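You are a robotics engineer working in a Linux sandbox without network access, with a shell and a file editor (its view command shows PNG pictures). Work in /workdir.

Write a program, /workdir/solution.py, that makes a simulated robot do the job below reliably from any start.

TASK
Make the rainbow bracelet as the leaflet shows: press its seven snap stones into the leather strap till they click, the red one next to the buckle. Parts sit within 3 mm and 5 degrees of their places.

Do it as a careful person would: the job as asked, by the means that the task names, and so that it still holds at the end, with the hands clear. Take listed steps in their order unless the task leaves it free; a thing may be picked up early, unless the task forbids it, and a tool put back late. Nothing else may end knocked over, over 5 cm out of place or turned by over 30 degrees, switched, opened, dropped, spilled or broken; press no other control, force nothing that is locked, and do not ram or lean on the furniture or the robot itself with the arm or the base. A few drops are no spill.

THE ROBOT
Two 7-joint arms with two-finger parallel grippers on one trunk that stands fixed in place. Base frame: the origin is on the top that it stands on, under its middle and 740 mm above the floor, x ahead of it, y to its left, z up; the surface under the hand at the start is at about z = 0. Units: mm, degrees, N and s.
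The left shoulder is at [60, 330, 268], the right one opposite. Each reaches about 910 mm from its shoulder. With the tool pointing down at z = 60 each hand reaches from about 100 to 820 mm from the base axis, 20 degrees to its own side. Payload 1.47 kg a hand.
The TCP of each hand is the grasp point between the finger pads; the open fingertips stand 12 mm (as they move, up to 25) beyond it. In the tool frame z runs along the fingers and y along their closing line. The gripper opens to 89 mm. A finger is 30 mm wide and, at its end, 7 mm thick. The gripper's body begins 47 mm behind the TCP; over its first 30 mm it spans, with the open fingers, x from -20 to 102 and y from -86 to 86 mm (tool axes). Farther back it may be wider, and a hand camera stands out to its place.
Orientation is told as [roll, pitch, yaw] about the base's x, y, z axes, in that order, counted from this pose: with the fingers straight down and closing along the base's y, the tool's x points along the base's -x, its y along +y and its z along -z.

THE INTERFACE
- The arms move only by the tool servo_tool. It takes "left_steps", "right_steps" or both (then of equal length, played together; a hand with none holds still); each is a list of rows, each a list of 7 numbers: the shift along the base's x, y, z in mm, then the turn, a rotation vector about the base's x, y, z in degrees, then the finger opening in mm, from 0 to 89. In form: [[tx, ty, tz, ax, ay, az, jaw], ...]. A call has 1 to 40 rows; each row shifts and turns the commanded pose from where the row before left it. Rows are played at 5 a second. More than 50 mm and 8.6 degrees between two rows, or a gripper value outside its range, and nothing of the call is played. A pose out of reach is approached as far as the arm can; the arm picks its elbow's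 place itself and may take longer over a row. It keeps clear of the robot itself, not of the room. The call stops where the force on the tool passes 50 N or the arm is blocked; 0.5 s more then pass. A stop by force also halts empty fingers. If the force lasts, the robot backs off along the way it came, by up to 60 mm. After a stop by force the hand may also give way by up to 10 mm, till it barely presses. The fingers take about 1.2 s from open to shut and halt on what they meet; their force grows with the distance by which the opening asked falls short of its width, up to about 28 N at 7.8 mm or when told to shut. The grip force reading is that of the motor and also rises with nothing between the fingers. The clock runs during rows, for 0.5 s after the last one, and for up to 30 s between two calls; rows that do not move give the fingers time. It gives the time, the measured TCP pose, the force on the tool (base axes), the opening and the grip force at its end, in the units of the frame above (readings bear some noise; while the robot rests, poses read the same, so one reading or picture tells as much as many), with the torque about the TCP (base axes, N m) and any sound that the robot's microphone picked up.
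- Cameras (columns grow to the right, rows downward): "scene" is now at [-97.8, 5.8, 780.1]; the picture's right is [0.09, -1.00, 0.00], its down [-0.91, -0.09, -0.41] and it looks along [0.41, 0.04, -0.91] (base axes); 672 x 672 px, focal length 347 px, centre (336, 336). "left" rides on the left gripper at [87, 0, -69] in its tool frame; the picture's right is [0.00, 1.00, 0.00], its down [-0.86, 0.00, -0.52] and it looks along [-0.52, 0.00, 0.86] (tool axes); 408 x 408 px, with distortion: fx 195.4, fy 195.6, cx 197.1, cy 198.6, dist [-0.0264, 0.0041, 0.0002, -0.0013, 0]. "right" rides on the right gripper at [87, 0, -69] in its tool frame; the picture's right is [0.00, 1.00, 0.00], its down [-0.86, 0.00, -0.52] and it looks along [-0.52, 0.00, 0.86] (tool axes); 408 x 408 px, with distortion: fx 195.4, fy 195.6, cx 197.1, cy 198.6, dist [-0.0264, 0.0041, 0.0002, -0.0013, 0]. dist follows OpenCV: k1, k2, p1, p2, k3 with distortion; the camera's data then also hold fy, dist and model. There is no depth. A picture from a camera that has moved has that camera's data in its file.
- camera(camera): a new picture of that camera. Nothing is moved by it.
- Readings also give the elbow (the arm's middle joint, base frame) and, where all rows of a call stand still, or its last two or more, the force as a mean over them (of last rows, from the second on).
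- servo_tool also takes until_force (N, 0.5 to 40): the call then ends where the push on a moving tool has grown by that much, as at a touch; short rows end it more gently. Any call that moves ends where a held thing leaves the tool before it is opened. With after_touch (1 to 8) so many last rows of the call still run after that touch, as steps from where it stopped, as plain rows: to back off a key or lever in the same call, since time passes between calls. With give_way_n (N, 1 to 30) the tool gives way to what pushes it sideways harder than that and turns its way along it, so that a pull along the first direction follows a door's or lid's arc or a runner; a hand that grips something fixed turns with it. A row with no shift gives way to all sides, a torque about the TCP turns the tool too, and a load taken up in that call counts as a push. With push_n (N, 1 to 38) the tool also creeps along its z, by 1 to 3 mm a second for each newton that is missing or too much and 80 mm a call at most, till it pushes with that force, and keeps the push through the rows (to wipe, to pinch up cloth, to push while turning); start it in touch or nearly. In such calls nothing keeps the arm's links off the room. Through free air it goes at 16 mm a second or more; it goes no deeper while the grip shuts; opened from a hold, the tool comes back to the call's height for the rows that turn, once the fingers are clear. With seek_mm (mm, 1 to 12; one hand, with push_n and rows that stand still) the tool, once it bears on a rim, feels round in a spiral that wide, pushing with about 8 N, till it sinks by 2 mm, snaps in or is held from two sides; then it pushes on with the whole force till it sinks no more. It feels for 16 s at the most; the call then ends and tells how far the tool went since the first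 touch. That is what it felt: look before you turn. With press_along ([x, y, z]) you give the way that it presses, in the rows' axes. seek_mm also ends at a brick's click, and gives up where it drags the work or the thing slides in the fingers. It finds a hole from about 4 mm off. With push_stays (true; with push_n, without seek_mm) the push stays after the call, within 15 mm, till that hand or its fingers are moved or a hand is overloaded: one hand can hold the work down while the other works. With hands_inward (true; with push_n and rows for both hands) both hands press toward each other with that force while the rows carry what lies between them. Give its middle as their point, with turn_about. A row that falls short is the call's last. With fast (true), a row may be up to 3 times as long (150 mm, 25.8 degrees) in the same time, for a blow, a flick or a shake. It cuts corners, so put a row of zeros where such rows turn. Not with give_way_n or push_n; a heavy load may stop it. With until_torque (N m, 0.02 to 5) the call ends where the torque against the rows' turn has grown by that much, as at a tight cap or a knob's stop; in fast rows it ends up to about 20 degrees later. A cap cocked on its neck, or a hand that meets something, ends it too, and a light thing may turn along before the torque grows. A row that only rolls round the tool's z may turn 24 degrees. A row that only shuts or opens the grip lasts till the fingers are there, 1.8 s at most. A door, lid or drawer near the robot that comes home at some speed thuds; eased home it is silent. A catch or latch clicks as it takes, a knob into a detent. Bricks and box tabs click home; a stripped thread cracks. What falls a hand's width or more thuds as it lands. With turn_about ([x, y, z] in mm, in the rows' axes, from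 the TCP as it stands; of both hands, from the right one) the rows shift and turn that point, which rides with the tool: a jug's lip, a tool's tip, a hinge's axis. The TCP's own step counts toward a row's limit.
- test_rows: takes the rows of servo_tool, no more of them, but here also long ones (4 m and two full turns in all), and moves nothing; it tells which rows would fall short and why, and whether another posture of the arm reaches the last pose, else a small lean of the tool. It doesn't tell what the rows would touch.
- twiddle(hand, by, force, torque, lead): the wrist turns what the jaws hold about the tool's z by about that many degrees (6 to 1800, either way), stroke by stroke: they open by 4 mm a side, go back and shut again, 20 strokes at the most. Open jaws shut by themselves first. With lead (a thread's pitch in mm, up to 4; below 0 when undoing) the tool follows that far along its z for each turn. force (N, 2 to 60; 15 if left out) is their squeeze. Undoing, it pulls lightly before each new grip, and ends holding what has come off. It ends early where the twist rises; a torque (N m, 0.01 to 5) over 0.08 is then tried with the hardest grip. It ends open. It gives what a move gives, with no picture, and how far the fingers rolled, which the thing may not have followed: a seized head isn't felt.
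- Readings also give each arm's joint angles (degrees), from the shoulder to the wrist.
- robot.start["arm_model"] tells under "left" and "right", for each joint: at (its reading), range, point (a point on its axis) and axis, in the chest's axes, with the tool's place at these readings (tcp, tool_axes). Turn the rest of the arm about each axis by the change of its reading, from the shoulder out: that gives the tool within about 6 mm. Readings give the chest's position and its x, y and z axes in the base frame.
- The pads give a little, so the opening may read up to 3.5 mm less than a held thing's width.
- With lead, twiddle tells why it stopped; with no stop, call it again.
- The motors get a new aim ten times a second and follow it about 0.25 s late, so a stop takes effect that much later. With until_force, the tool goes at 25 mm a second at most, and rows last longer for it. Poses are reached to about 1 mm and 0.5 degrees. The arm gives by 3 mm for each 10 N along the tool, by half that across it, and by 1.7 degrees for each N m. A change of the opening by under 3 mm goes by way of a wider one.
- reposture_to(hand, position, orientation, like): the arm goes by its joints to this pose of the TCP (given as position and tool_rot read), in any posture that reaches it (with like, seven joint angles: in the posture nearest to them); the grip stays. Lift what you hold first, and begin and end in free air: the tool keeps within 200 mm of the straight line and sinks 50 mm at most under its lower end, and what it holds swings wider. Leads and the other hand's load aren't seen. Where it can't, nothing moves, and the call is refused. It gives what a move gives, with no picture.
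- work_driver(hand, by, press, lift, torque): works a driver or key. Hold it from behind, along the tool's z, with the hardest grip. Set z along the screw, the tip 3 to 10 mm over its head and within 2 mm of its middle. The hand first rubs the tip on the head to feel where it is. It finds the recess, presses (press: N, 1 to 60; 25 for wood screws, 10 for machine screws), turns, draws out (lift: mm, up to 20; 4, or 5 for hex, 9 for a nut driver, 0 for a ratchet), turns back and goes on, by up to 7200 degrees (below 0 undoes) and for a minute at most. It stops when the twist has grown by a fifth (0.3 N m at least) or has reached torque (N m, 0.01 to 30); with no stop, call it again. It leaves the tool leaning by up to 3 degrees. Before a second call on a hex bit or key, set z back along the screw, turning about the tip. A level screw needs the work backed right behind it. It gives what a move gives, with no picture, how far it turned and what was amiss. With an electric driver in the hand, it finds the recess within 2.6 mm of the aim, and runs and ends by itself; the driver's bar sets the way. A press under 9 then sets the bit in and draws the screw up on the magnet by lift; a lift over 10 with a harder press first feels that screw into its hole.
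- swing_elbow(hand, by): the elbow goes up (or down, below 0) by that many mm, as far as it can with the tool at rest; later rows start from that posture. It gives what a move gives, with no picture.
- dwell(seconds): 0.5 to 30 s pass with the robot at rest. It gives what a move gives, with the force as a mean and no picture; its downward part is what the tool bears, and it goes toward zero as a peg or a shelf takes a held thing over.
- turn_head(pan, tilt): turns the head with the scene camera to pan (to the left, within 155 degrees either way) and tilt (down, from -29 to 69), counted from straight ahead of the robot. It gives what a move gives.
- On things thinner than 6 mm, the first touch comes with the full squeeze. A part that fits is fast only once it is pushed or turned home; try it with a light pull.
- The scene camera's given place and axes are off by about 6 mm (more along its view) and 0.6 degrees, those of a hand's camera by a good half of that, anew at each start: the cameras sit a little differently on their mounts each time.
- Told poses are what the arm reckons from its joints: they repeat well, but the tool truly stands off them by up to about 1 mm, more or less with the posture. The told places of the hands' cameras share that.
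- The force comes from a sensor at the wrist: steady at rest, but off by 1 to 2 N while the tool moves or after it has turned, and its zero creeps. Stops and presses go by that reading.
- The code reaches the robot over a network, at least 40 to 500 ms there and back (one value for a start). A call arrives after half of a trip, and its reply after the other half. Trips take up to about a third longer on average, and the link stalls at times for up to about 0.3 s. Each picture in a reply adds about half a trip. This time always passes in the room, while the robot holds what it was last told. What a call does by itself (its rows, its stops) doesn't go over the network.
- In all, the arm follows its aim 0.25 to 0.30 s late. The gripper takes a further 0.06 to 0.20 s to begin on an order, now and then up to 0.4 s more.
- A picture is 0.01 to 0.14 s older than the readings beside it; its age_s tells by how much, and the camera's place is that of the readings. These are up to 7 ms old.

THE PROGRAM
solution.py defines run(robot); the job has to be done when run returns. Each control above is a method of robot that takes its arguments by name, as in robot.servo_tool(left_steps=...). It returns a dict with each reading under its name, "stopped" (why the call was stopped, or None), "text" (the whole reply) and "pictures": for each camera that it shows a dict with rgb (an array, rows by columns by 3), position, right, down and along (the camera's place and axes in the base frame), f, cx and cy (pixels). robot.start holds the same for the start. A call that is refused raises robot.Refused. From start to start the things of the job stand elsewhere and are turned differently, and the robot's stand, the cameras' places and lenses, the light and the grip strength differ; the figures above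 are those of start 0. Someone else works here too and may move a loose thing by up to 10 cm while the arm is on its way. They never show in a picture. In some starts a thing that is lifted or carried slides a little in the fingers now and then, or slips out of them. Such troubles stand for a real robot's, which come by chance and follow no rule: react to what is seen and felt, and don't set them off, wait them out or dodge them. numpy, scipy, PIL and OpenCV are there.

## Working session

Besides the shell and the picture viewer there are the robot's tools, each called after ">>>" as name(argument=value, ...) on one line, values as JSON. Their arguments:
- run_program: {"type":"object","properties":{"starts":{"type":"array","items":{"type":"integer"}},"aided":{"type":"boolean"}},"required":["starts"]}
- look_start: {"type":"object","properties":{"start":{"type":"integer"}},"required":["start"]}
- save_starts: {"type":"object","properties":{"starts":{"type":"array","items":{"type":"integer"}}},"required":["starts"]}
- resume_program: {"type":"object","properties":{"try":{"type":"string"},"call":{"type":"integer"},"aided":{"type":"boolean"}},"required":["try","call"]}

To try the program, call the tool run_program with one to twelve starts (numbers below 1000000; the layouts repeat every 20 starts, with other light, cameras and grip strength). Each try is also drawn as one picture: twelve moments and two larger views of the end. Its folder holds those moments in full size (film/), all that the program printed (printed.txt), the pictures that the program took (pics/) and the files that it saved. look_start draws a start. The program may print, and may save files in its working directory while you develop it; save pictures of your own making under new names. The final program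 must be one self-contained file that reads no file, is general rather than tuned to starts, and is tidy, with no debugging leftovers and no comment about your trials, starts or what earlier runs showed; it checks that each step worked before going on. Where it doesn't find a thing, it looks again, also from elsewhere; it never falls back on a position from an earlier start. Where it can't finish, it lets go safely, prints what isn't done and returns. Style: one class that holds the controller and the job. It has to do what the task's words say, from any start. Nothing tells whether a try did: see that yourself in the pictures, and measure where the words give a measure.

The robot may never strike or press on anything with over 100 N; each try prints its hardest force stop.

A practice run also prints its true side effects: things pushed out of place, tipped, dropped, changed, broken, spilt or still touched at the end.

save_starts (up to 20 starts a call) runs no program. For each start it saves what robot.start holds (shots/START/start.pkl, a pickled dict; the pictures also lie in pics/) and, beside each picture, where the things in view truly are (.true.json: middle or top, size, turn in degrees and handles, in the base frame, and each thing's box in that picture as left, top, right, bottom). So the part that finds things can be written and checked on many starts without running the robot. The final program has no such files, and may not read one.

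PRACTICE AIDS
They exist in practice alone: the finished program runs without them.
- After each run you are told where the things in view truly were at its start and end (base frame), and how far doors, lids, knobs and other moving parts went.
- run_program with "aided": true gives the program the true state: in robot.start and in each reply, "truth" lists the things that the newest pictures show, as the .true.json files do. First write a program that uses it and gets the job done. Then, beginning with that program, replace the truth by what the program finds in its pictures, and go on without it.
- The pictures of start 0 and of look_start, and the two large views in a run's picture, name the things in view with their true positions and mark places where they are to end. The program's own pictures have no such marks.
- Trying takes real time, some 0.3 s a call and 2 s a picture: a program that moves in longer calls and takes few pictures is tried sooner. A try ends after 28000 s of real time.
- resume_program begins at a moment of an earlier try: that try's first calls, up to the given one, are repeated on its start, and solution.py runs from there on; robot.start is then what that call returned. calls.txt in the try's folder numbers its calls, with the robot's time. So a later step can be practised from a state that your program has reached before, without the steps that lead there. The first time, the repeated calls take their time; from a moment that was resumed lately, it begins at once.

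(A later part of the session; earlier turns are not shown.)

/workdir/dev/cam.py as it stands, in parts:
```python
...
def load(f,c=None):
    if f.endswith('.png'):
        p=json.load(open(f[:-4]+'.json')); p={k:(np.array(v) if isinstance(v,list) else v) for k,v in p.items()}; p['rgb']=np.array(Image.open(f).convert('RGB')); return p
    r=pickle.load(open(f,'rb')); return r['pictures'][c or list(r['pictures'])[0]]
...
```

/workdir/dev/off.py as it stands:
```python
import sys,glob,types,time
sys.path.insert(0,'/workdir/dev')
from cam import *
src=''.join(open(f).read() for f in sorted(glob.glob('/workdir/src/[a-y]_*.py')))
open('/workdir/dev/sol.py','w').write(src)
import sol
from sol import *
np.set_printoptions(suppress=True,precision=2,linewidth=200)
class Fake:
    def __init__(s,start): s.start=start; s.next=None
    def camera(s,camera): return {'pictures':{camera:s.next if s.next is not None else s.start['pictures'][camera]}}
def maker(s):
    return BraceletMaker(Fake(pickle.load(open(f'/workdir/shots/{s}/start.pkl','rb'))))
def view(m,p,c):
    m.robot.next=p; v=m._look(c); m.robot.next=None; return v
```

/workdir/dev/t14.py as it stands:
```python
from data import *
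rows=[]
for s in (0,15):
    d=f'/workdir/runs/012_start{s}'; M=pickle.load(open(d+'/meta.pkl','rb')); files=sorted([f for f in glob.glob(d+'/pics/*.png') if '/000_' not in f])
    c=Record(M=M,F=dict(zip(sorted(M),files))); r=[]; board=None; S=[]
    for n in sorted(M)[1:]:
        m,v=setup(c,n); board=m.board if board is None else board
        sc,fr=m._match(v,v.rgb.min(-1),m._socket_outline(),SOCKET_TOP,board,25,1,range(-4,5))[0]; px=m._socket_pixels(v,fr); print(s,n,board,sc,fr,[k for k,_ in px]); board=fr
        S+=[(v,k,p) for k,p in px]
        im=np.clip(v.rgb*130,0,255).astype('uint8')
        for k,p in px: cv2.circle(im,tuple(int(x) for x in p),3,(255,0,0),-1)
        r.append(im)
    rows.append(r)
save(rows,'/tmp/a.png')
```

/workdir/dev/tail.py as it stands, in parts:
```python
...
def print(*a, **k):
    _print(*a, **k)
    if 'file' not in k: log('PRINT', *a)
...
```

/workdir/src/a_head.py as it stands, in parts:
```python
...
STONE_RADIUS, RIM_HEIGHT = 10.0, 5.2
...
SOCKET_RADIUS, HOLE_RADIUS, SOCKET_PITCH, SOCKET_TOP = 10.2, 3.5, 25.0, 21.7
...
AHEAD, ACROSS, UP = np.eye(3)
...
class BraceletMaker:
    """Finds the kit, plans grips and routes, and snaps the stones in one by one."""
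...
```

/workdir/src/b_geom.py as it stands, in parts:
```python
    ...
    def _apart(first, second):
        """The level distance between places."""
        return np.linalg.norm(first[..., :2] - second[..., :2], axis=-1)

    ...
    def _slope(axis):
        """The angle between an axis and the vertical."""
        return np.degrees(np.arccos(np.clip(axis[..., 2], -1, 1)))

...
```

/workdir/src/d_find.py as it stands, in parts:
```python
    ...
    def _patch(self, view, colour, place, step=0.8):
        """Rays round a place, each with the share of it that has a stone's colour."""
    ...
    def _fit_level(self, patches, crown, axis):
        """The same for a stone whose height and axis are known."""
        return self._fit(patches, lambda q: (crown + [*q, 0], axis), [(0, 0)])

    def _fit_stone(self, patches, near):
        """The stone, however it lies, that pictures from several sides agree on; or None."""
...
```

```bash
            errors = [self._project(view, sockets[number], q[:6]) - pixel
                      for view, number, pixel in sightings]
            return np.r_[np.ravel(errors) / 0.3, q[:3] / 3, q[3:6] / 0.4, (q[6:] - board) / 100]

        fit = least_squares(misfit, np.r_[np.zeros(6), board], loss="soft_l1", f_scale=2)
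        if np.percentile(abs(fit.fun), 80) > 4:
            raise RuntimeError("the pictures of the sockets don't agree")
        return fit.x[:6], fit.x[6:]

    def _calibrate(self, hand):
        """Learns from the sockets how a hand's camera sits and where it has the board."""
        self._use(hand)
        board, sightings, leads = self.board, [], []
        for view in self._close_views(np.r_[max(board[0], 130), board[1], SOCKET_TOP],
                                      (35, 0, 100)):
            frame = self._find_fittings(view, board, 25)
            pixels = [] if frame is None else self._socket_pixels(view, frame)
            if len(pixels) >= 3:
                board = frame
                sightings += [(view, number, pixel) for number, pixel in pixels]
                leads.append(self._buckle_lead(view, frame))
            if len(leads) >= 3 and abs(sum(leads)) > 0.05:
                break
        if len(leads) < 2 or abs(sum(leads)) < 0.02:
            raise RuntimeError("the strap's sockets and buckle weren't seen")
        self.mounts[hand], board = self._adjust(sightings, board)
        self.board = self.board_seen_by[hand] = board + [0, 0, 180 * (sum(leads) < 0)]

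    def _find_kit(self):
        """Finds the strap from the head, then exactly from the hands, and aligns the cameras."""
        for pan, tilt in HEAD_TURNS:
            self._call("turn_head", pan=pan, tilt=tilt)
            self._call("dwell", seconds=0.5)
            view = self._look("scene")
            self.board = self._find_board(view)
            if self.board is not None:
                break
        else:
            raise RuntimeError("the board with the strap wasn't found")
        self._take_stock(view)
        seen = self.board.copy()
        for hand in reversed(self._handiest(self.loose.get("red", seen), SHOULDERS)):
            self._managed(f"Calibrating the {hand} camera", self._calibrate, hand)
        if not self.board_seen_by:
            raise RuntimeError("no hand has seen the strap")
        seen[2] += 180 * round((self.board[2] - seen[2]) / 180)
        sightings = [(view, *pair) for pair in enumerate(self._project(view, self._sockets(seen)))]
        self.mounts["scene"] = self._adjust(sightings, self.board, board_known=True)[0]
        self._take_stock(view)

    def _take_stock(self, view):
        """Notes where everything is in a picture from the head."""
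        self.leaflets = self._find_leaflets(view) or self.leaflets
        self.bare_table = self._find_bare_table(view)
        pad = self._find_box(view, view.rgb[..., 0].copy(), PAD_HALF, PAD_TOP)
        self.pad = self.pad if pad is None else pad
        self._note_stones(view, 1.2, np.inf)
        if pad is not None:
            self.spares = self._find_spares(view)

    def _note_stones(self, view, most_doubt, within):
        for colour in self._missing():
            places = [place for place in self._find_domes(view, colour, most_doubt)
                      if np.linalg.norm(place - view.position) < within]
            if places:
                self.loose[colour] = places[0]

    def _note_surroundings(self, view):
        """Notes where the things are that a close picture shows."""
        if self.pad is not None:
            self._refine_pad(view)
        self._note_stones(view, 0.7, 250)

    def _measure(self, colour):
        """Finds exactly how a stone lies, from two sides or more; None if it isn't there."""
        views, stone = [], None
        for view in self._close_views(self.loose[colour]):
            views.append(view)
            self._note_surroundings(view)
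            patches = [self._patch(each, colour, self.loose[colour]) for each in views]
            patches = [patch for patch in patches if patch.area > 4]
            if len(views) > 1 and not patches:
                return None
            stone = self._fit_stone(patches, self.loose[colour]) if len(patches) > 1 else None
            if stone and (len(stone.misfits) > 2 or self._slope(stone.axis) == 0):
                break
        return stone

    def _wide_views(self):
        """A picture from the head, then pictures from the hands all over the table."""
        self._rest()
        view = self._look("scene")
        self._take_stock(view)
        yield view
        for x, y in SEARCH_GRID:
            place = np.array([x, y, 0.0])
            self._use(self._handiest(place)[0])
            yield from list(itertools.islice(self._close_views(place, (0, 0, 190)), 2))

    def _leads(self, colour):
        """Places where a stone may lie: where it was last, then what ever new pictures show."""
        last = self.loose.get(colour, self.board)
        if colour in self.loose:
            yield last
        for view in self._wide_views():
            yield from self._find_domes(view, colour, 1.3)[:2]
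            backs = [place for place in self._find_backs(view) + self.spares
                     if self._apart(place, last) < 250]
            yield from sorted(backs, key=lambda place: self._apart(place, last))[:3]

    def _locate(self, colour):
        """Follows leads till a close look shows the stone."""
        checked = []
        for place in self._leads(colour):
            if all(self._apart(place, other) > STONE_RADIUS for other in checked):
                checked.append(place)
                self.loose[colour] = place
                self._use(self._handiest(place)[0])
                stone = self._measure(colour)
                if stone:
                    self.loose[colour] = stone.crown + stone.axis * DOME_HEIGHT / 2
                    return stone
                del self.loose[colour]
        return None

    def _shows_seated(self, view, colour):
        crown = self._seat(colour).crown
        patch = self._patch(view, colour, crown)
        if patch.area < 150:
            return False
        stone = self._fit_level([patch], crown, UP)
        return self._apart(stone.crown, crown) < 3 and stone.misfits[0] < 2 * MOST_MISFIT

    def _confirm(self, colours):
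        """Counts those of these stones as loose again that no picture shows on their sockets."""
        views = [self._look(self.hand)]
        for colour in list(colours):
            crown = self._seat(colour).crown
            others = self._close_views(crown, (35, 0, 100))
            while not any(self._shows_seated(view, colour) for view in views):
                view = next(others, None)
                if view is None:
                    print(f"The {colour} stone isn't on its socket.")
                    self.seated.remove(colour)
                    self.loose[colour] = crown
                    break
                views.append(view)

E
cat > src/h_plan.py <<'E'
    # ---------------------------------------------------------------- planning grips

    @staticmethod
    def _stone_frames(headings, slopes, spins):
        """Frames with z along a stone's axis and y along a line on which fingers may close."""
        angles = list(itertools.product(headings, slopes, spins))
        return Rotation.from_euler("ZYZ", angles, degrees=True).as_matrix()

    def _site(self, crown, axis=UP):
        """Where a stone lies or is to lie, with the closing lines all round it."""
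        slope = self._slope(axis)
        heading = self._heading(axis) if slope > 1 else self.board[2]
        frames = self._stone_frames([heading], [slope], np.arange(0, 360, 7.5))
        return Record(crown=crown, frames=frames)

    def _seat(self, colour):
        return self._site(self._sockets(self.board)[list(RAINBOW).index(colour)] + UP * RIM_HEIGHT)

    def _free_site(self, colour, slope):
        """A spot of bare table, handy for the arms, where a stone can be let go at a slope."""
        points = self.bare_table
        if not len(points):
            raise RuntimeError("there is no bare table to lay it on")
        room = np.min([self._distance(thing, points) for thing in self._obstacles(colour)], axis=0)
        merit = (np.minimum(room, 60) - 0.04 * self._apart(points, self.loose[colour])
                 - sum(0.06 * abs(self._apart(points, at) - 400) for at in SHOULDERS.values()))
        frames = self._stone_frames(range(0, 360, 15), [slope], [0, 180] if slope else [0])
        crown = points[merit.argmax()] + UP * self._crown_height(frames[0, :, 2])
        return Record(crown=crown, frames=frames)

    @staticmethod
    def _holds(most_lean):
        """Ways for the fingertips to hold a stone by its rim, with a cost for each."""
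        leans = range(-most_lean, most_lean + 1, 10)
        for lean, shift in itertools.product(leans, (0, -6, 6, -11, 11)):
            sine, cosine = np.sin(np.radians(lean)), np.cos(np.radians(lean))
            # For pressing, the fingertips have to end above the stone's base.
            depth = 1.1 * cosine - 1.5 * abs(sine) if abs(lean) <= 30 else 4.0
            middle = np.array([shift, 0, TIP - depth])
            yield Record(crown=middle + RIM_HEIGHT / 2 * np.array([sine, 0, -cosine]), lean=lean,
                         cost=0.5 * min(abs(lean), 40) + 1.3 * abs(shift))

    def _stances(self, hand, site, hold, things, backs=(0,)):
        """Poses with room in which a hold puts its stone at a site, the cheapest first."""
        axes = site.frames @ self._turn(hold.lean * ACROSS) @ TOOL_DOWN
        poses = self._poses(hand, site.crown - axes @ hold.crown, axes)
        costs = self._strain(hand, poses) + 20 * abs(axes[:, 2, 1])
        for other, failed in self.failed_grips:
            costs += 20 * (other == hand) * (abs(poses - failed).max(1) < 20)
        poses, costs = poses[np.isfinite(costs)], costs[np.isfinite(costs)]
        if not len(poses):
            return []
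        rooms = np.min([self._room(self._backed(poses, back), things) for back in backs], axis=0)
        costs += 3 * np.maximum(5 - rooms, 0) + 0.2 * np.maximum(20 - rooms, 0)
        return [Record(pose=poses[index], cost=costs[index], reachable=None)
                for index in np.argsort(costs) if rooms[index] >= LEAST_ROOM]

    def _transfers(self, hand, colour, stone, target, most_lean):
        """Grips on a stone with which a hand has room to set it at a target, cheapest first."""
        things, source = self._obstacles(colour), self._site(stone.crown, stone.axis)
        yaw, plans = self._here()[5], []
        for hold in self._holds(most_lean):
            settings = self._stances(hand, target, hold, things)
            grips = settings and self._stances(hand, source, hold, things, (0, 10, 25, APPROACH))
            for grip, setting in itertools.product(grips, settings):
                turning = abs(grip.pose[5] - yaw) + abs(setting.pose[5] - grip.pose[5])
                plans.append(Record(hold=hold, grip=grip, setting=setting,
                                    cost=hold.cost + grip.cost + setting.cost + 0.015 * turning))
        return sorted(plans, key=lambda plan: plan.cost)

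    def _visit(self, start, over, pose):
        """Waypoints from a start by way of a pose over a site down to it and up, or None."""
        route = next(self._routes(start, over), None)
        return route and [*route, self._shifted(pose, -POISE * UP), self._lifted(pose)]

    def _first_reachable(self, plans, most_tests=80):
        """The first of these transfers that the arm can follow from where it is, or None."""
        open_plans = (plan for plan in plans
                      if False not in (plan.grip.reachable, plan.setting.reachable))
        for plan in itertools.islice(open_plans, most_tests):
            grip, setting = plan.grip, plan.setting
            fetch = self._visit(self._here(), self._backed(grip.pose, APPROACH), grip.pose)
            grip.reachable = grip.reachable or bool(fetch and self._reachable(fetch))
            if grip.reachable:
                bring = self._visit(fetch[-1], self._lifted(setting.pose), setting.pose)
                setting.reachable = bool(bring and self._reachable(fetch + bring))
                if setting.reachable:
                    return plan
        return None

    def _plan(self, colour, stone):
        """A transfer to the socket, or else to bare table with the stone nearer to upright."""
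        lying = self._slope(stone.axis)
        slopes = [0] + [slope for slope in (40, 90) if slope < lying - 20]
        slopes.insert(len(self.failed_grips) % 3 == 2, None)
        for slope, hand in itertools.product(slopes, self._handiest(stone.crown)):
            seats = slope is None
            target = self._seat(colour) if seats else self._free_site(colour, slope)
            plans = self._transfers(hand, colour, stone, target, 30 if seats or lying < 20 else 180)
            if plans:
                self._use(hand)
                plan = self._first_reachable(plans)
                if plan:
                    plan.seats = seats
                    plan.crown = (self._seat(colour) if seats else target).crown
                    return plan
        raise RuntimeError("no grip reaches it")

E
cat > src/i_job.py <<'E'
    # ---------------------------------------------------------------- handling a stone

    def _pick(self, colour, stone, grip):
        """Takes a last look, grips the stone and lifts it; gives its crown in the tool's axes."""
        if not self._travel(self._backed(grip, APPROACH)):
            raise RuntimeError("there is no way to it")
        self._call("dwell", seconds=0.5)
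        view = self._look(self.hand)
        self._note_surroundings(view)
        seen = self._fit_level([self._patch(view, colour, stone.crown)], stone.crown, stone.axis)
        self.grip = self._shifted(grip, seen.crown - stone.crown)
        if seen.misfits[0] > 2 * MOST_MISFIT or self._apart(seen.crown, stone.crown) > 5:
            raise RuntimeError("it is no longer under the hand")
        self._creep(self._backed(self.grip, 15))
        self._creep(self.grip)
        self._set_jaw(JAW_SHUT)
        self.grip = self._here()
        if not self._holds_rim():
            self._set_jaw(JAW_OPEN)
            raise RuntimeError("the fingers didn't close on its rim")
        self._drive([self._lifted(self.grip)], step=15)
        return (seen.crown - self.grip[:3]) @ self._axes(self.grip) * [1, 0, 1]

    def _poise(self, goal):
        """Takes the hand to just over a pose."""
        if not self._travel(self._lifted(goal)):
            raise RuntimeError("there is no way to its place")
        self._creep(self._shifted(goal, POISE * UP))

    def _bear_down(self, force, way=2 * POISE):
        """Goes slowly down till the hand pushes with a force; tells whether it came to that."""
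        return bool(self._nudge(-UP, int(way), until_force=force))

    def _let_go(self, colour):
        """Opens the fingers and lifts them clear; the stone is to be sought under them."""
        self.loose[colour] = self._lying_at(self._backed(self._here(), -TIP)[:3], -UP)
        self._set_jaw(JAW_OPEN)
        self._rise(APPROACH)

    def _snap_in(self, goal):
        """Presses the held stone into its socket, probing round the aim till it clicks."""
        self.heard.discard("snap")
        for probe in PROBES:
            if any(probe):
                self._rise(goal[2] + POISE - self._here()[2])
                self._creep(self._shifted(goal, self._placed((0, 0, goal[5]), probe, POISE)))
            if not self._holds_rim():
                raise RuntimeError("it has slid in the fingers")
            self._bear_down(TOUCH_FORCE)
            if "snap" not in self.heard and self._here()[2] > goal[2] + STUD_LENGTH + 2.5:
                raise RuntimeError("it bears too high to be pressed in")
            self._bear_down(PRESS_FORCE, POISE)
            if "snap" in self.heard:
                return
        raise RuntimeError("it didn't click")

    def _move_on(self, colour, stone):
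        """One go at a stone: it ends snapped in, or lying so that the next go does better."""
        plan = self._plan(colour, stone)
        self.grip = plan.grip.pose
        held = self._pick(colour, stone, plan.grip.pose)
        goal = np.r_[plan.crown - self._axes(plan.setting.pose) @ held, plan.setting.pose[3:]]
        self._poise(goal)
        if not plan.seats:
            self._bear_down(TOUCH_FORCE)
            self._let_go(colour)
            self.failed_grips = self.failed_grips[-1:]
            return
        self._snap_in(goal)
        self._let_go(colour)
        del self.loose[colour]
        self.seated.append(colour)
        self.failed_grips = []
        self._confirm([colour])

    def _recover(self, colour):
        """Ends with open fingers in free air; a stone in them is first put back."""
        self.failed_grips.append((self.hand, self.grip))
        self._rise(self._lifted(self._here())[2] - self._here()[2])
        if self.jaw == JAW_OPEN:
            return
        if self._reading("finger_gap") > 3:
            self._managed(f"Putting the {colour} stone back", self._poise, self.grip)
        for _ in range(8):
            if self._reading("finger_gap") < 3 or self._bear_down(TOUCH_FORCE, 40):
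                break
        self._let_go(colour)

    def _press_home(self, colour):
        """Presses on a stone in its socket with the shut fingers."""
        hold = Record(crown=(TIP + DOME_HEIGHT + 2) * UP, lean=0)
        for hand in self._handiest(self._seat(colour).crown):
            self._use(hand)
            for stance in self._stances(hand, self._seat(colour), hold, self._obstacles()):
                way = self._visit(self._here(), self._lifted(stance.pose), stance.pose)
                if way and self._reachable(way):
                    self._poise(stance.pose)
                    self._set_jaw(JAW_SHUT)
                    self._bear_down(PRESS_FORCE, 2.5 * POISE)
                    self._rise(APPROACH)
                    self._set_jaw(JAW_OPEN)
                    return
        raise RuntimeError("no hand reaches it")

    # ---------------------------------------------------------------- the job

    def _managed(self, title, step, *arguments):
        """Takes a step and tells whether it went without a mishap."""
        try:
            step(*arguments)
        except (RuntimeError, self.robot.Refused) as mishap:
            print(f"{title}: {mishap}")
            return False
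        return True

    def _missing(self):
        return [colour for colour in RAINBOW if colour not in self.seated]

    def _prepare(self):
        """Clears the head's view and finds the kit; tells whether that worked."""
        for self.hand in SHOULDERS:
            self._rise(np.clip(REST_POSES[self.hand][2] - self._here()[2], 0, 180))
            self._managed(f"Resting the {self.hand} hand", self._rest)
        return self._managed("Finding the kit", self._find_kit)

    def _attempt(self, colour, goes):
        """Finds a stone and moves it on; a search in vain uses up half of its goes."""
        goes[colour] += 1
        stone = self._locate(colour)
        if stone is None:
            goes[colour] += ATTEMPTS // 2
            raise RuntimeError("it is nowhere to be seen")
        self._move_on(colour, stone)

    def _review(self):
        """Looks over the stones that are set; if one was heard to pop, presses all home."""
        self._confirm(self.seated)
        if "pop" in self.heard:
            self.heard.remove("pop")
            for colour in self.seated:
                self._managed(f"Pressing the {colour} stone home", self._press_home, colour)

    def _set_stones(self):
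        goes = Counter()
        while colour := next((each for each in self._missing() if goes[each] < ATTEMPTS), None):
            self.grip = self._here()
            if not self._managed(f"Setting the {colour} stone", self._attempt, colour, goes):
                self._managed("Getting clear", self._recover, colour)
            if "pop" in self.heard or not self._missing():
                self._managed("Checking the bracelet", self._review)

    def make(self):
        if any(self._prepare() for _ in range(3)):
            self._set_stones()
        self._managed(f"Resting the {self.hand} hand", self._rest)
        if self._missing():
            print(f"Not snapped in: {', '.join(self._missing())}.")
        else:
            print("All seven stones are snapped in.")
E
python - <<'E'
p='/workdir/dev/tail.py'; s=open(p).read()
a=s.index('class Dev(BraceletMaker)'); b=s.index('_print = print')
s=s[:a]+'''class Dev(BraceletMaker):
    def tr(s, c):
        t = s.robot.T.get(c)
        return f"TRUE {t['centre']} tilt {t.get('tilt')}" if t else ''
    def _calibrate(s, h):
        super()._calibrate(h); log('CAL', s.hand, np.round(s.mounts[s.hand], 2).tolist(), np.round(s.board, 2).tolist())
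    def _look(s, c):
        v = super()._look(c); v.n = s.robot.n
        s.meta = getattr(s, 'meta', {}); s.meta[v.n] = dict(mounts=dict(s.mounts), table_colour=dict(s.table_colour), board=s.board, board_seen_by=dict(s.board_seen_by), bare_table=s.bare_table, pad=s.pad, leaflets=s.leaflets, loose=dict(s.loose), spares=s.spares, seated=list(s.seated), hand=s.hand, T=dict(s.robot.T), state={k: x for k, x in s.state.items() if k not in ('pictures', 'truth', 'text')})
        pickle.dump(s.meta, open('meta.pkl', 'wb'))
        return v
    def _take_stock(s, v):
        super()._take_stock(v); log('STOCK', s.board, 'pad', s.pad, 'leaf', s.leaflets, 'bare', len(s.bare_table), '\\n   ', s.loose, 'spares', s.spares)
    def _attempt(s, c, g):
        s.c = c; log('ATTEMPT', c); super()._attempt(c, g)
    def _measure(s, c):
        p = s.loose[c]; r = super()._measure(c); log('MEASURE', c, s.hand, 'at', p, *((r.crown, s._tilt_to(r.axis), '%.0f' % s._slope(r.axis), np.array(r.misfits)) if r else ['NONE']), s.tr(c)); return r
    def _fit(s, P, sh, st):
        r = super()._fit(P, sh, st); log('  fit', r.crown, '%.0f' % s._slope(r.axis), np.array(r.misfits), np.array([p.area for p in P])); return r
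    def _plan(s, c, st):
        t = time.process_time(); p = super()._plan(c, st)
        log('PLAN', c, s.hand, 'hold', p.hold.crown, p.hold.lean, 'grip', p.grip.pose, 'set', p.setting.pose, 'cost %.0f' % p.cost, p.seats, 'cpu %.1f' % (time.process_time() - t)); return p
    def _pick(s, c, st, p):
        h = super()._pick(c, st, p); log('HELD', c, h); return h
    def _snap_in(s, g):
        log('SNAP', s.c, g); super()._snap_in(g)
    def _confirm(s, cs):
        cs = list(cs); super()._confirm(cs); log('CONFIRM', cs, [c for c in cs if c not in s.seated], [s.tr(c) for c in cs])
'''+s[b:]
s=s.replace('''                log(f"  #{s.n} {name}", k, rep.get('heard') or '')''','''                if name != 'dwell' or rep.get('heard'): log(f"  #{s.n} {name}", k, 'HEARD ' + str(rep['heard']) if rep.get('heard') else '')''')
open(p,'w').write(s)
E
python --version; bash dev/build.sh final; awk 'length>100' solution.py; python -m pyflakes solution.py; bash dev/build.sh; cat dev/t2.py
```

```text
Python 3.13.15
1152 solution.py
1214 solution.py
from off import *
B=[(175,90),(175,140),(275,90),(75,40),(225,90),(225,40),(175,40),(125,40),(225,40),(175,140),(175,40),(125,-60),(125,-10),(125,90),(225,90),(225,40),(225,40),(125,90),(175,40),(225,140)]
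for s in map(int,sys.argv[1:]):
    m=maker(s); t=time.time(); v=m._look('scene'); m.board=seen=m._find_board(v); m._take_stock(v)
    m.board=np.array([*B[s%20],0.]); seen[2]+=180*round(-seen[2]/180)
    m.mounts['scene']=m._adjust([(v,*p) for p in enumerate(m._project(v,m._sockets(seen)))],m.board,True)[0]
    m._take_stock(v); T=truth(s)
    e={c:round(float(np.linalg.norm(m.loose[c][:2]-T[c+' snap stone']['centre'][:2])),1) if c in m.loose else None for c in RAINBOW}
    sp=[round(float(min([np.linalg.norm(p[:2]-T[c+' snap stone']['centre'][:2]) for p in m.spares]))) for c in('white','black','pink')]
    print(s,list(e.values()),'sp',len(m.spares),sp,'pad',m.pad[:2]-T['snap display pad']['centre'][:2],'leaf',[ (l-[T['leaflet']['centre'][0]-96,T['leaflet']['centre'][1],0]).round(0).tolist() for l in m.leaflets],'%.1fs'%(time.time()-t))
python3.13: No module named pyflakes
```

```bash
cd /workdir/dev; export OMP_NUM_THREADS=1; cat > t17.py <<'E'
from data import *
m=BraceletMaker(Fake({})); rng=np.random.default_rng(0)
E=[]; t=time.time()
for run,col,T,S,V in pickle.load(open('/tmp/D2.pkl','rb')):
    X=np.array(T['centre']); near=X+[0,0,4]+np.r_[rng.normal(0,3,2),0]; P=[]
    for n,v in enumerate(V,1):
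        m.mounts[v.camera]=v.mount; v.rgb=v.rgb.astype('f'); P+=[p for p in [m._patch(v,col,near)] if p.area>4]
        st=m._fit_stone(P,near) if len(P)>1 else None
        if st and (len(st.misfits)>2 or m._slope(st.axis)==0): break
    if st: e=st.crown-X-1.2*st.axis; E.append([*e,max(st.misfits),n])
    if not st or T['tilt']>3 or m._slope(st.axis)>0 or abs(e).max()>1.9: print(run[9:],col,T['tilt'],n,st and (round(m._slope(st.axis)),e,np.round(st.misfits)))
print(np.mean(E,0),np.std(E,0),time.time()-t)
R=[]
for run,col,place,v in pickle.load(open('/tmp/D3.pkl','rb')):
    m.mounts[v.camera]=v.mount; place[2]=SOCKET_TOP+RIM_HEIGHT; p=m._patch(v,col,place); st=m._fit_level([p],place,UP); R.append([p.area,m._apart(st.crown,place),st.misfits[0]])
print(np.percentile(R,[0,50,90,97,100],axis=0))
E
python t17.py; sed -i 's/sc,fr=m._match(.*range(-4,5))\[0\];/sc=0; fr=m._find_fittings(v,board,25);/; s/^    rows.append(r)/    rows.append(r); print(m._adjust(S,board))/' t14.py; python t14.py
```

```text
10 yellow 180 3 (180, array([ 0.1 ,  0.92, -0.  ]), array([3., 2., 1.]))
10 teal 0 2 (0, array([-1.29, -2.52, -0.  ]), array([10.,  9.]))
10 teal 180 3 (180, array([-1.49, -1.91, -0.  ]), array([4., 0., 4.]))
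12 teal 0 3 (88, array([0.06, 0.29, 2.13]), array([28.,  8., 17.]))
14 green 180 3 (180, array([ 0.58,  0.12, -0.  ]), array([1., 3., 2.]))
14 blue 180 3 (180, array([ 2.84, -3.01,  2.2 ]), array([ 1.,  4., 18.]))
17 yellow 180 3 (180, array([-0.06,  0.38, -0.  ]), array([3., 2., 3.]))
17 green 33 3 (34, array([-0.23,  0.05, -0.12]), array([4., 4., 3.]))
17 purple 33 3 (33, array([-0.31,  0.26, -0.17]), array([4., 3., 2.]))
29 red 180 3 (180, array([-0.31,  0.62, -0.  ]), array([3., 3., 5.]))
29 green 180 3 (180, array([ 2.01, -1.26, -0.  ]), array([18.,  3.,  2.]))
29 teal 34 3 (34, array([-1.06,  0.69, -0.11]), array([ 6.,  3., 10.]))
29 blue 63 3 (65, array([ 0.3 , -0.45, -0.25]), array([ 8.,  6., 16.]))
6 red 180 3 (180, array([ 0.41, -0.18, -0.  ]), array([2., 2., 1.]))
6 green 0 2 (0, array([ 0.29,  2.2 , -0.  ]), array([ 8., 18.]))
6 teal 180 3 (180, array([ 0.59, -0.06, -0.  ]), array([3., 3., 3.]))
6 blue 0 2 (0, array([ 0.89,  1.96, -0.  ]), array([ 9., 11.]))
6 blue 180 3 (180, array([ 1.09,  0.89, -0.  ]), array([6., 2., 1.]))
6 purple 0 3 (0, array([ 0.99,  2.32, -0.  ]), array([ 8., 19.]))
7 orange 34 3 (36, array([-0.88, -0.95,  0.13]), array([3., 2., 7.]))
7 yellow 180 3 (180, array([ 0.18, -0.42, -0.  ]), array([2., 2., 1.]))
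7 green 180 3 (180, array([-0.33, -0.61, -0.  ]), array([2., 1., 1.]))
7 teal 180 3 (180, array([-0.27,  0.24, -0.  ]), array([1., 2., 3.]))
7 blue 33 3 (32, array([ 0.33, -0.96, -0.28]), array([ 6., 10., 11.]))
8 blue 90 3 (89, array([0.15, 1.8 , 0.07]), array([18., 16.,  8.]))
[-0.11  0.08  0.03  7.41  2.24] [0.72 0.87 0.33 5.36 0.43] 27.31316828727722
[[227.91   0.05   0.72]
 [280.09   0.4    5.61]
 [316.68   0.72  10.  ]
 [333.17   0.94  12.97]
 [349.16   1.19  17.49]]
0 13 [182.  93.   0.] 0 [172.  92.   0.] [0, 1, 2, 3, 4, 5, 6]
0 17 [172.  92.   0.] 0 [173.  86.   0.] [0, 1, 2, 3, 4, 5]
0 21 [173.  86.   0.] 0 [178.  86.   0.] [0, 1, 2, 3, 4, 5, 6]
(array([ 2.5 , -2.17, -3.24, -0.24, -0.03,  0.03]), array([175.8 ,  89.14,   0.02]))
15 13 [229.   49.   -0.5] 0 [223.92  40.04   0.5 ] [0, 1, 2, 3, 4, 5, 6]
15 17 [223.92  40.04   0.5 ] 0 [223.92  40.04   0.5 ] [0, 1, 2, 3, 4, 5]
15 21 [223.92  40.04   0.5 ] 0 [223.92  40.04   0.5 ] [0, 1, 2, 3, 4, 5, 6]
(array([ 0.12, -0.21, -0.  , -0.1 , -0.06,  0.03]), array([224.43,  40.05,   0.18]))
```

```bash
cd /workdir/dev; sleep 3; OMP_NUM_THREADS=1 python t2.py $(seq 0 59) | python -c "
import sys,re
for l in sys.stdin:
    e=eval(re.search(r'\[.*?\]',l)[0])
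    if None in e or max(e)>6 or 'sp 3' not in l: print(l[:110])
"
```

```text
1 [1.7, 6.0, 1.2, 4.0, 3.1, 1.9, 2.1] sp 4 [1, 4, 2] pad [-1.  0.] leaf [[-2.0, 1.0, 0.0], [2.0, -595.0, 0.0]]
5 [3.8, 2.8, 5.1, 4.1, 4.4, 3.0, 1.6] sp 4 [1, 3, 5] pad [-1. -1.] leaf [[-2.0, -4.0, 1.0], [-6.0, -576.0, 0.0
8 [2.1, 3.1, 1.3, 3.1, 1.6, 1.6, 1.0] sp 4 [2, 1, 1] pad [1. 0.] leaf [[0.0, -3.0, 2.0], [2.0, -527.0, 0.0]] 3
10 [3.3, 0.4, 1.4, 1.7, 2.6, 1.2, 2.2] sp 4 [5, 3, 1] pad [3. 0.] leaf [[5.0, -10.0, 2.0]] 3.1s

15 [1.1, 3.5, 0.9, 3.4, 0.1, 2.1, 2.3] sp 4 [4, 1, 2] pad [ 1. -1.] leaf [[16.0, -588.0, 0.0], [2.0, -4.0, 2.0
17 [2.1, 1.5, 2.0, 2.1, 2.7, 2.2, 2.3] sp 4 [1, 1, 2] pad [0. 0.] leaf [[-1.0, -1.0, 0.0], [-7.0, -545.0, -1.0
19 [1.8, 1.4, 2.3, 2.0, 1.0, None, 1.5] sp 3 [0, 3, 0] pad [2. 0.] leaf [[6.0, -607.0, 0.0], [4.0, -3.0, 0.0]]
20 [4.1, 4.2, 1.3, 6.8, 7.1, 3.8, 1.3] sp 3 [5, 2, 3] pad [-2.  0.] leaf [[-4.0, -1.0, 0.0], [-6.0, -595.0, 0.
25 [3.9, 2.0, 4.4, 2.0, 2.3, 3.7, 1.5] sp 4 [2, 1, 2] pad [0. 0.] leaf [[0.0, -2.0, 2.0], [0.0, -580.0, 0.0]] Traceback (most recent call last):
  File "/workdir/dev/t2.py", line 9, in <module>
    sp=[round(float(min([np.linalg.norm(p[:2]-T[c+' snap stone']['centre'][:2]) for p in m.spares]))) for c in('white','black','pink')]
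                                              ~^^^^^^^^^^^^^^^^^
KeyError: 'white snap stone'
```

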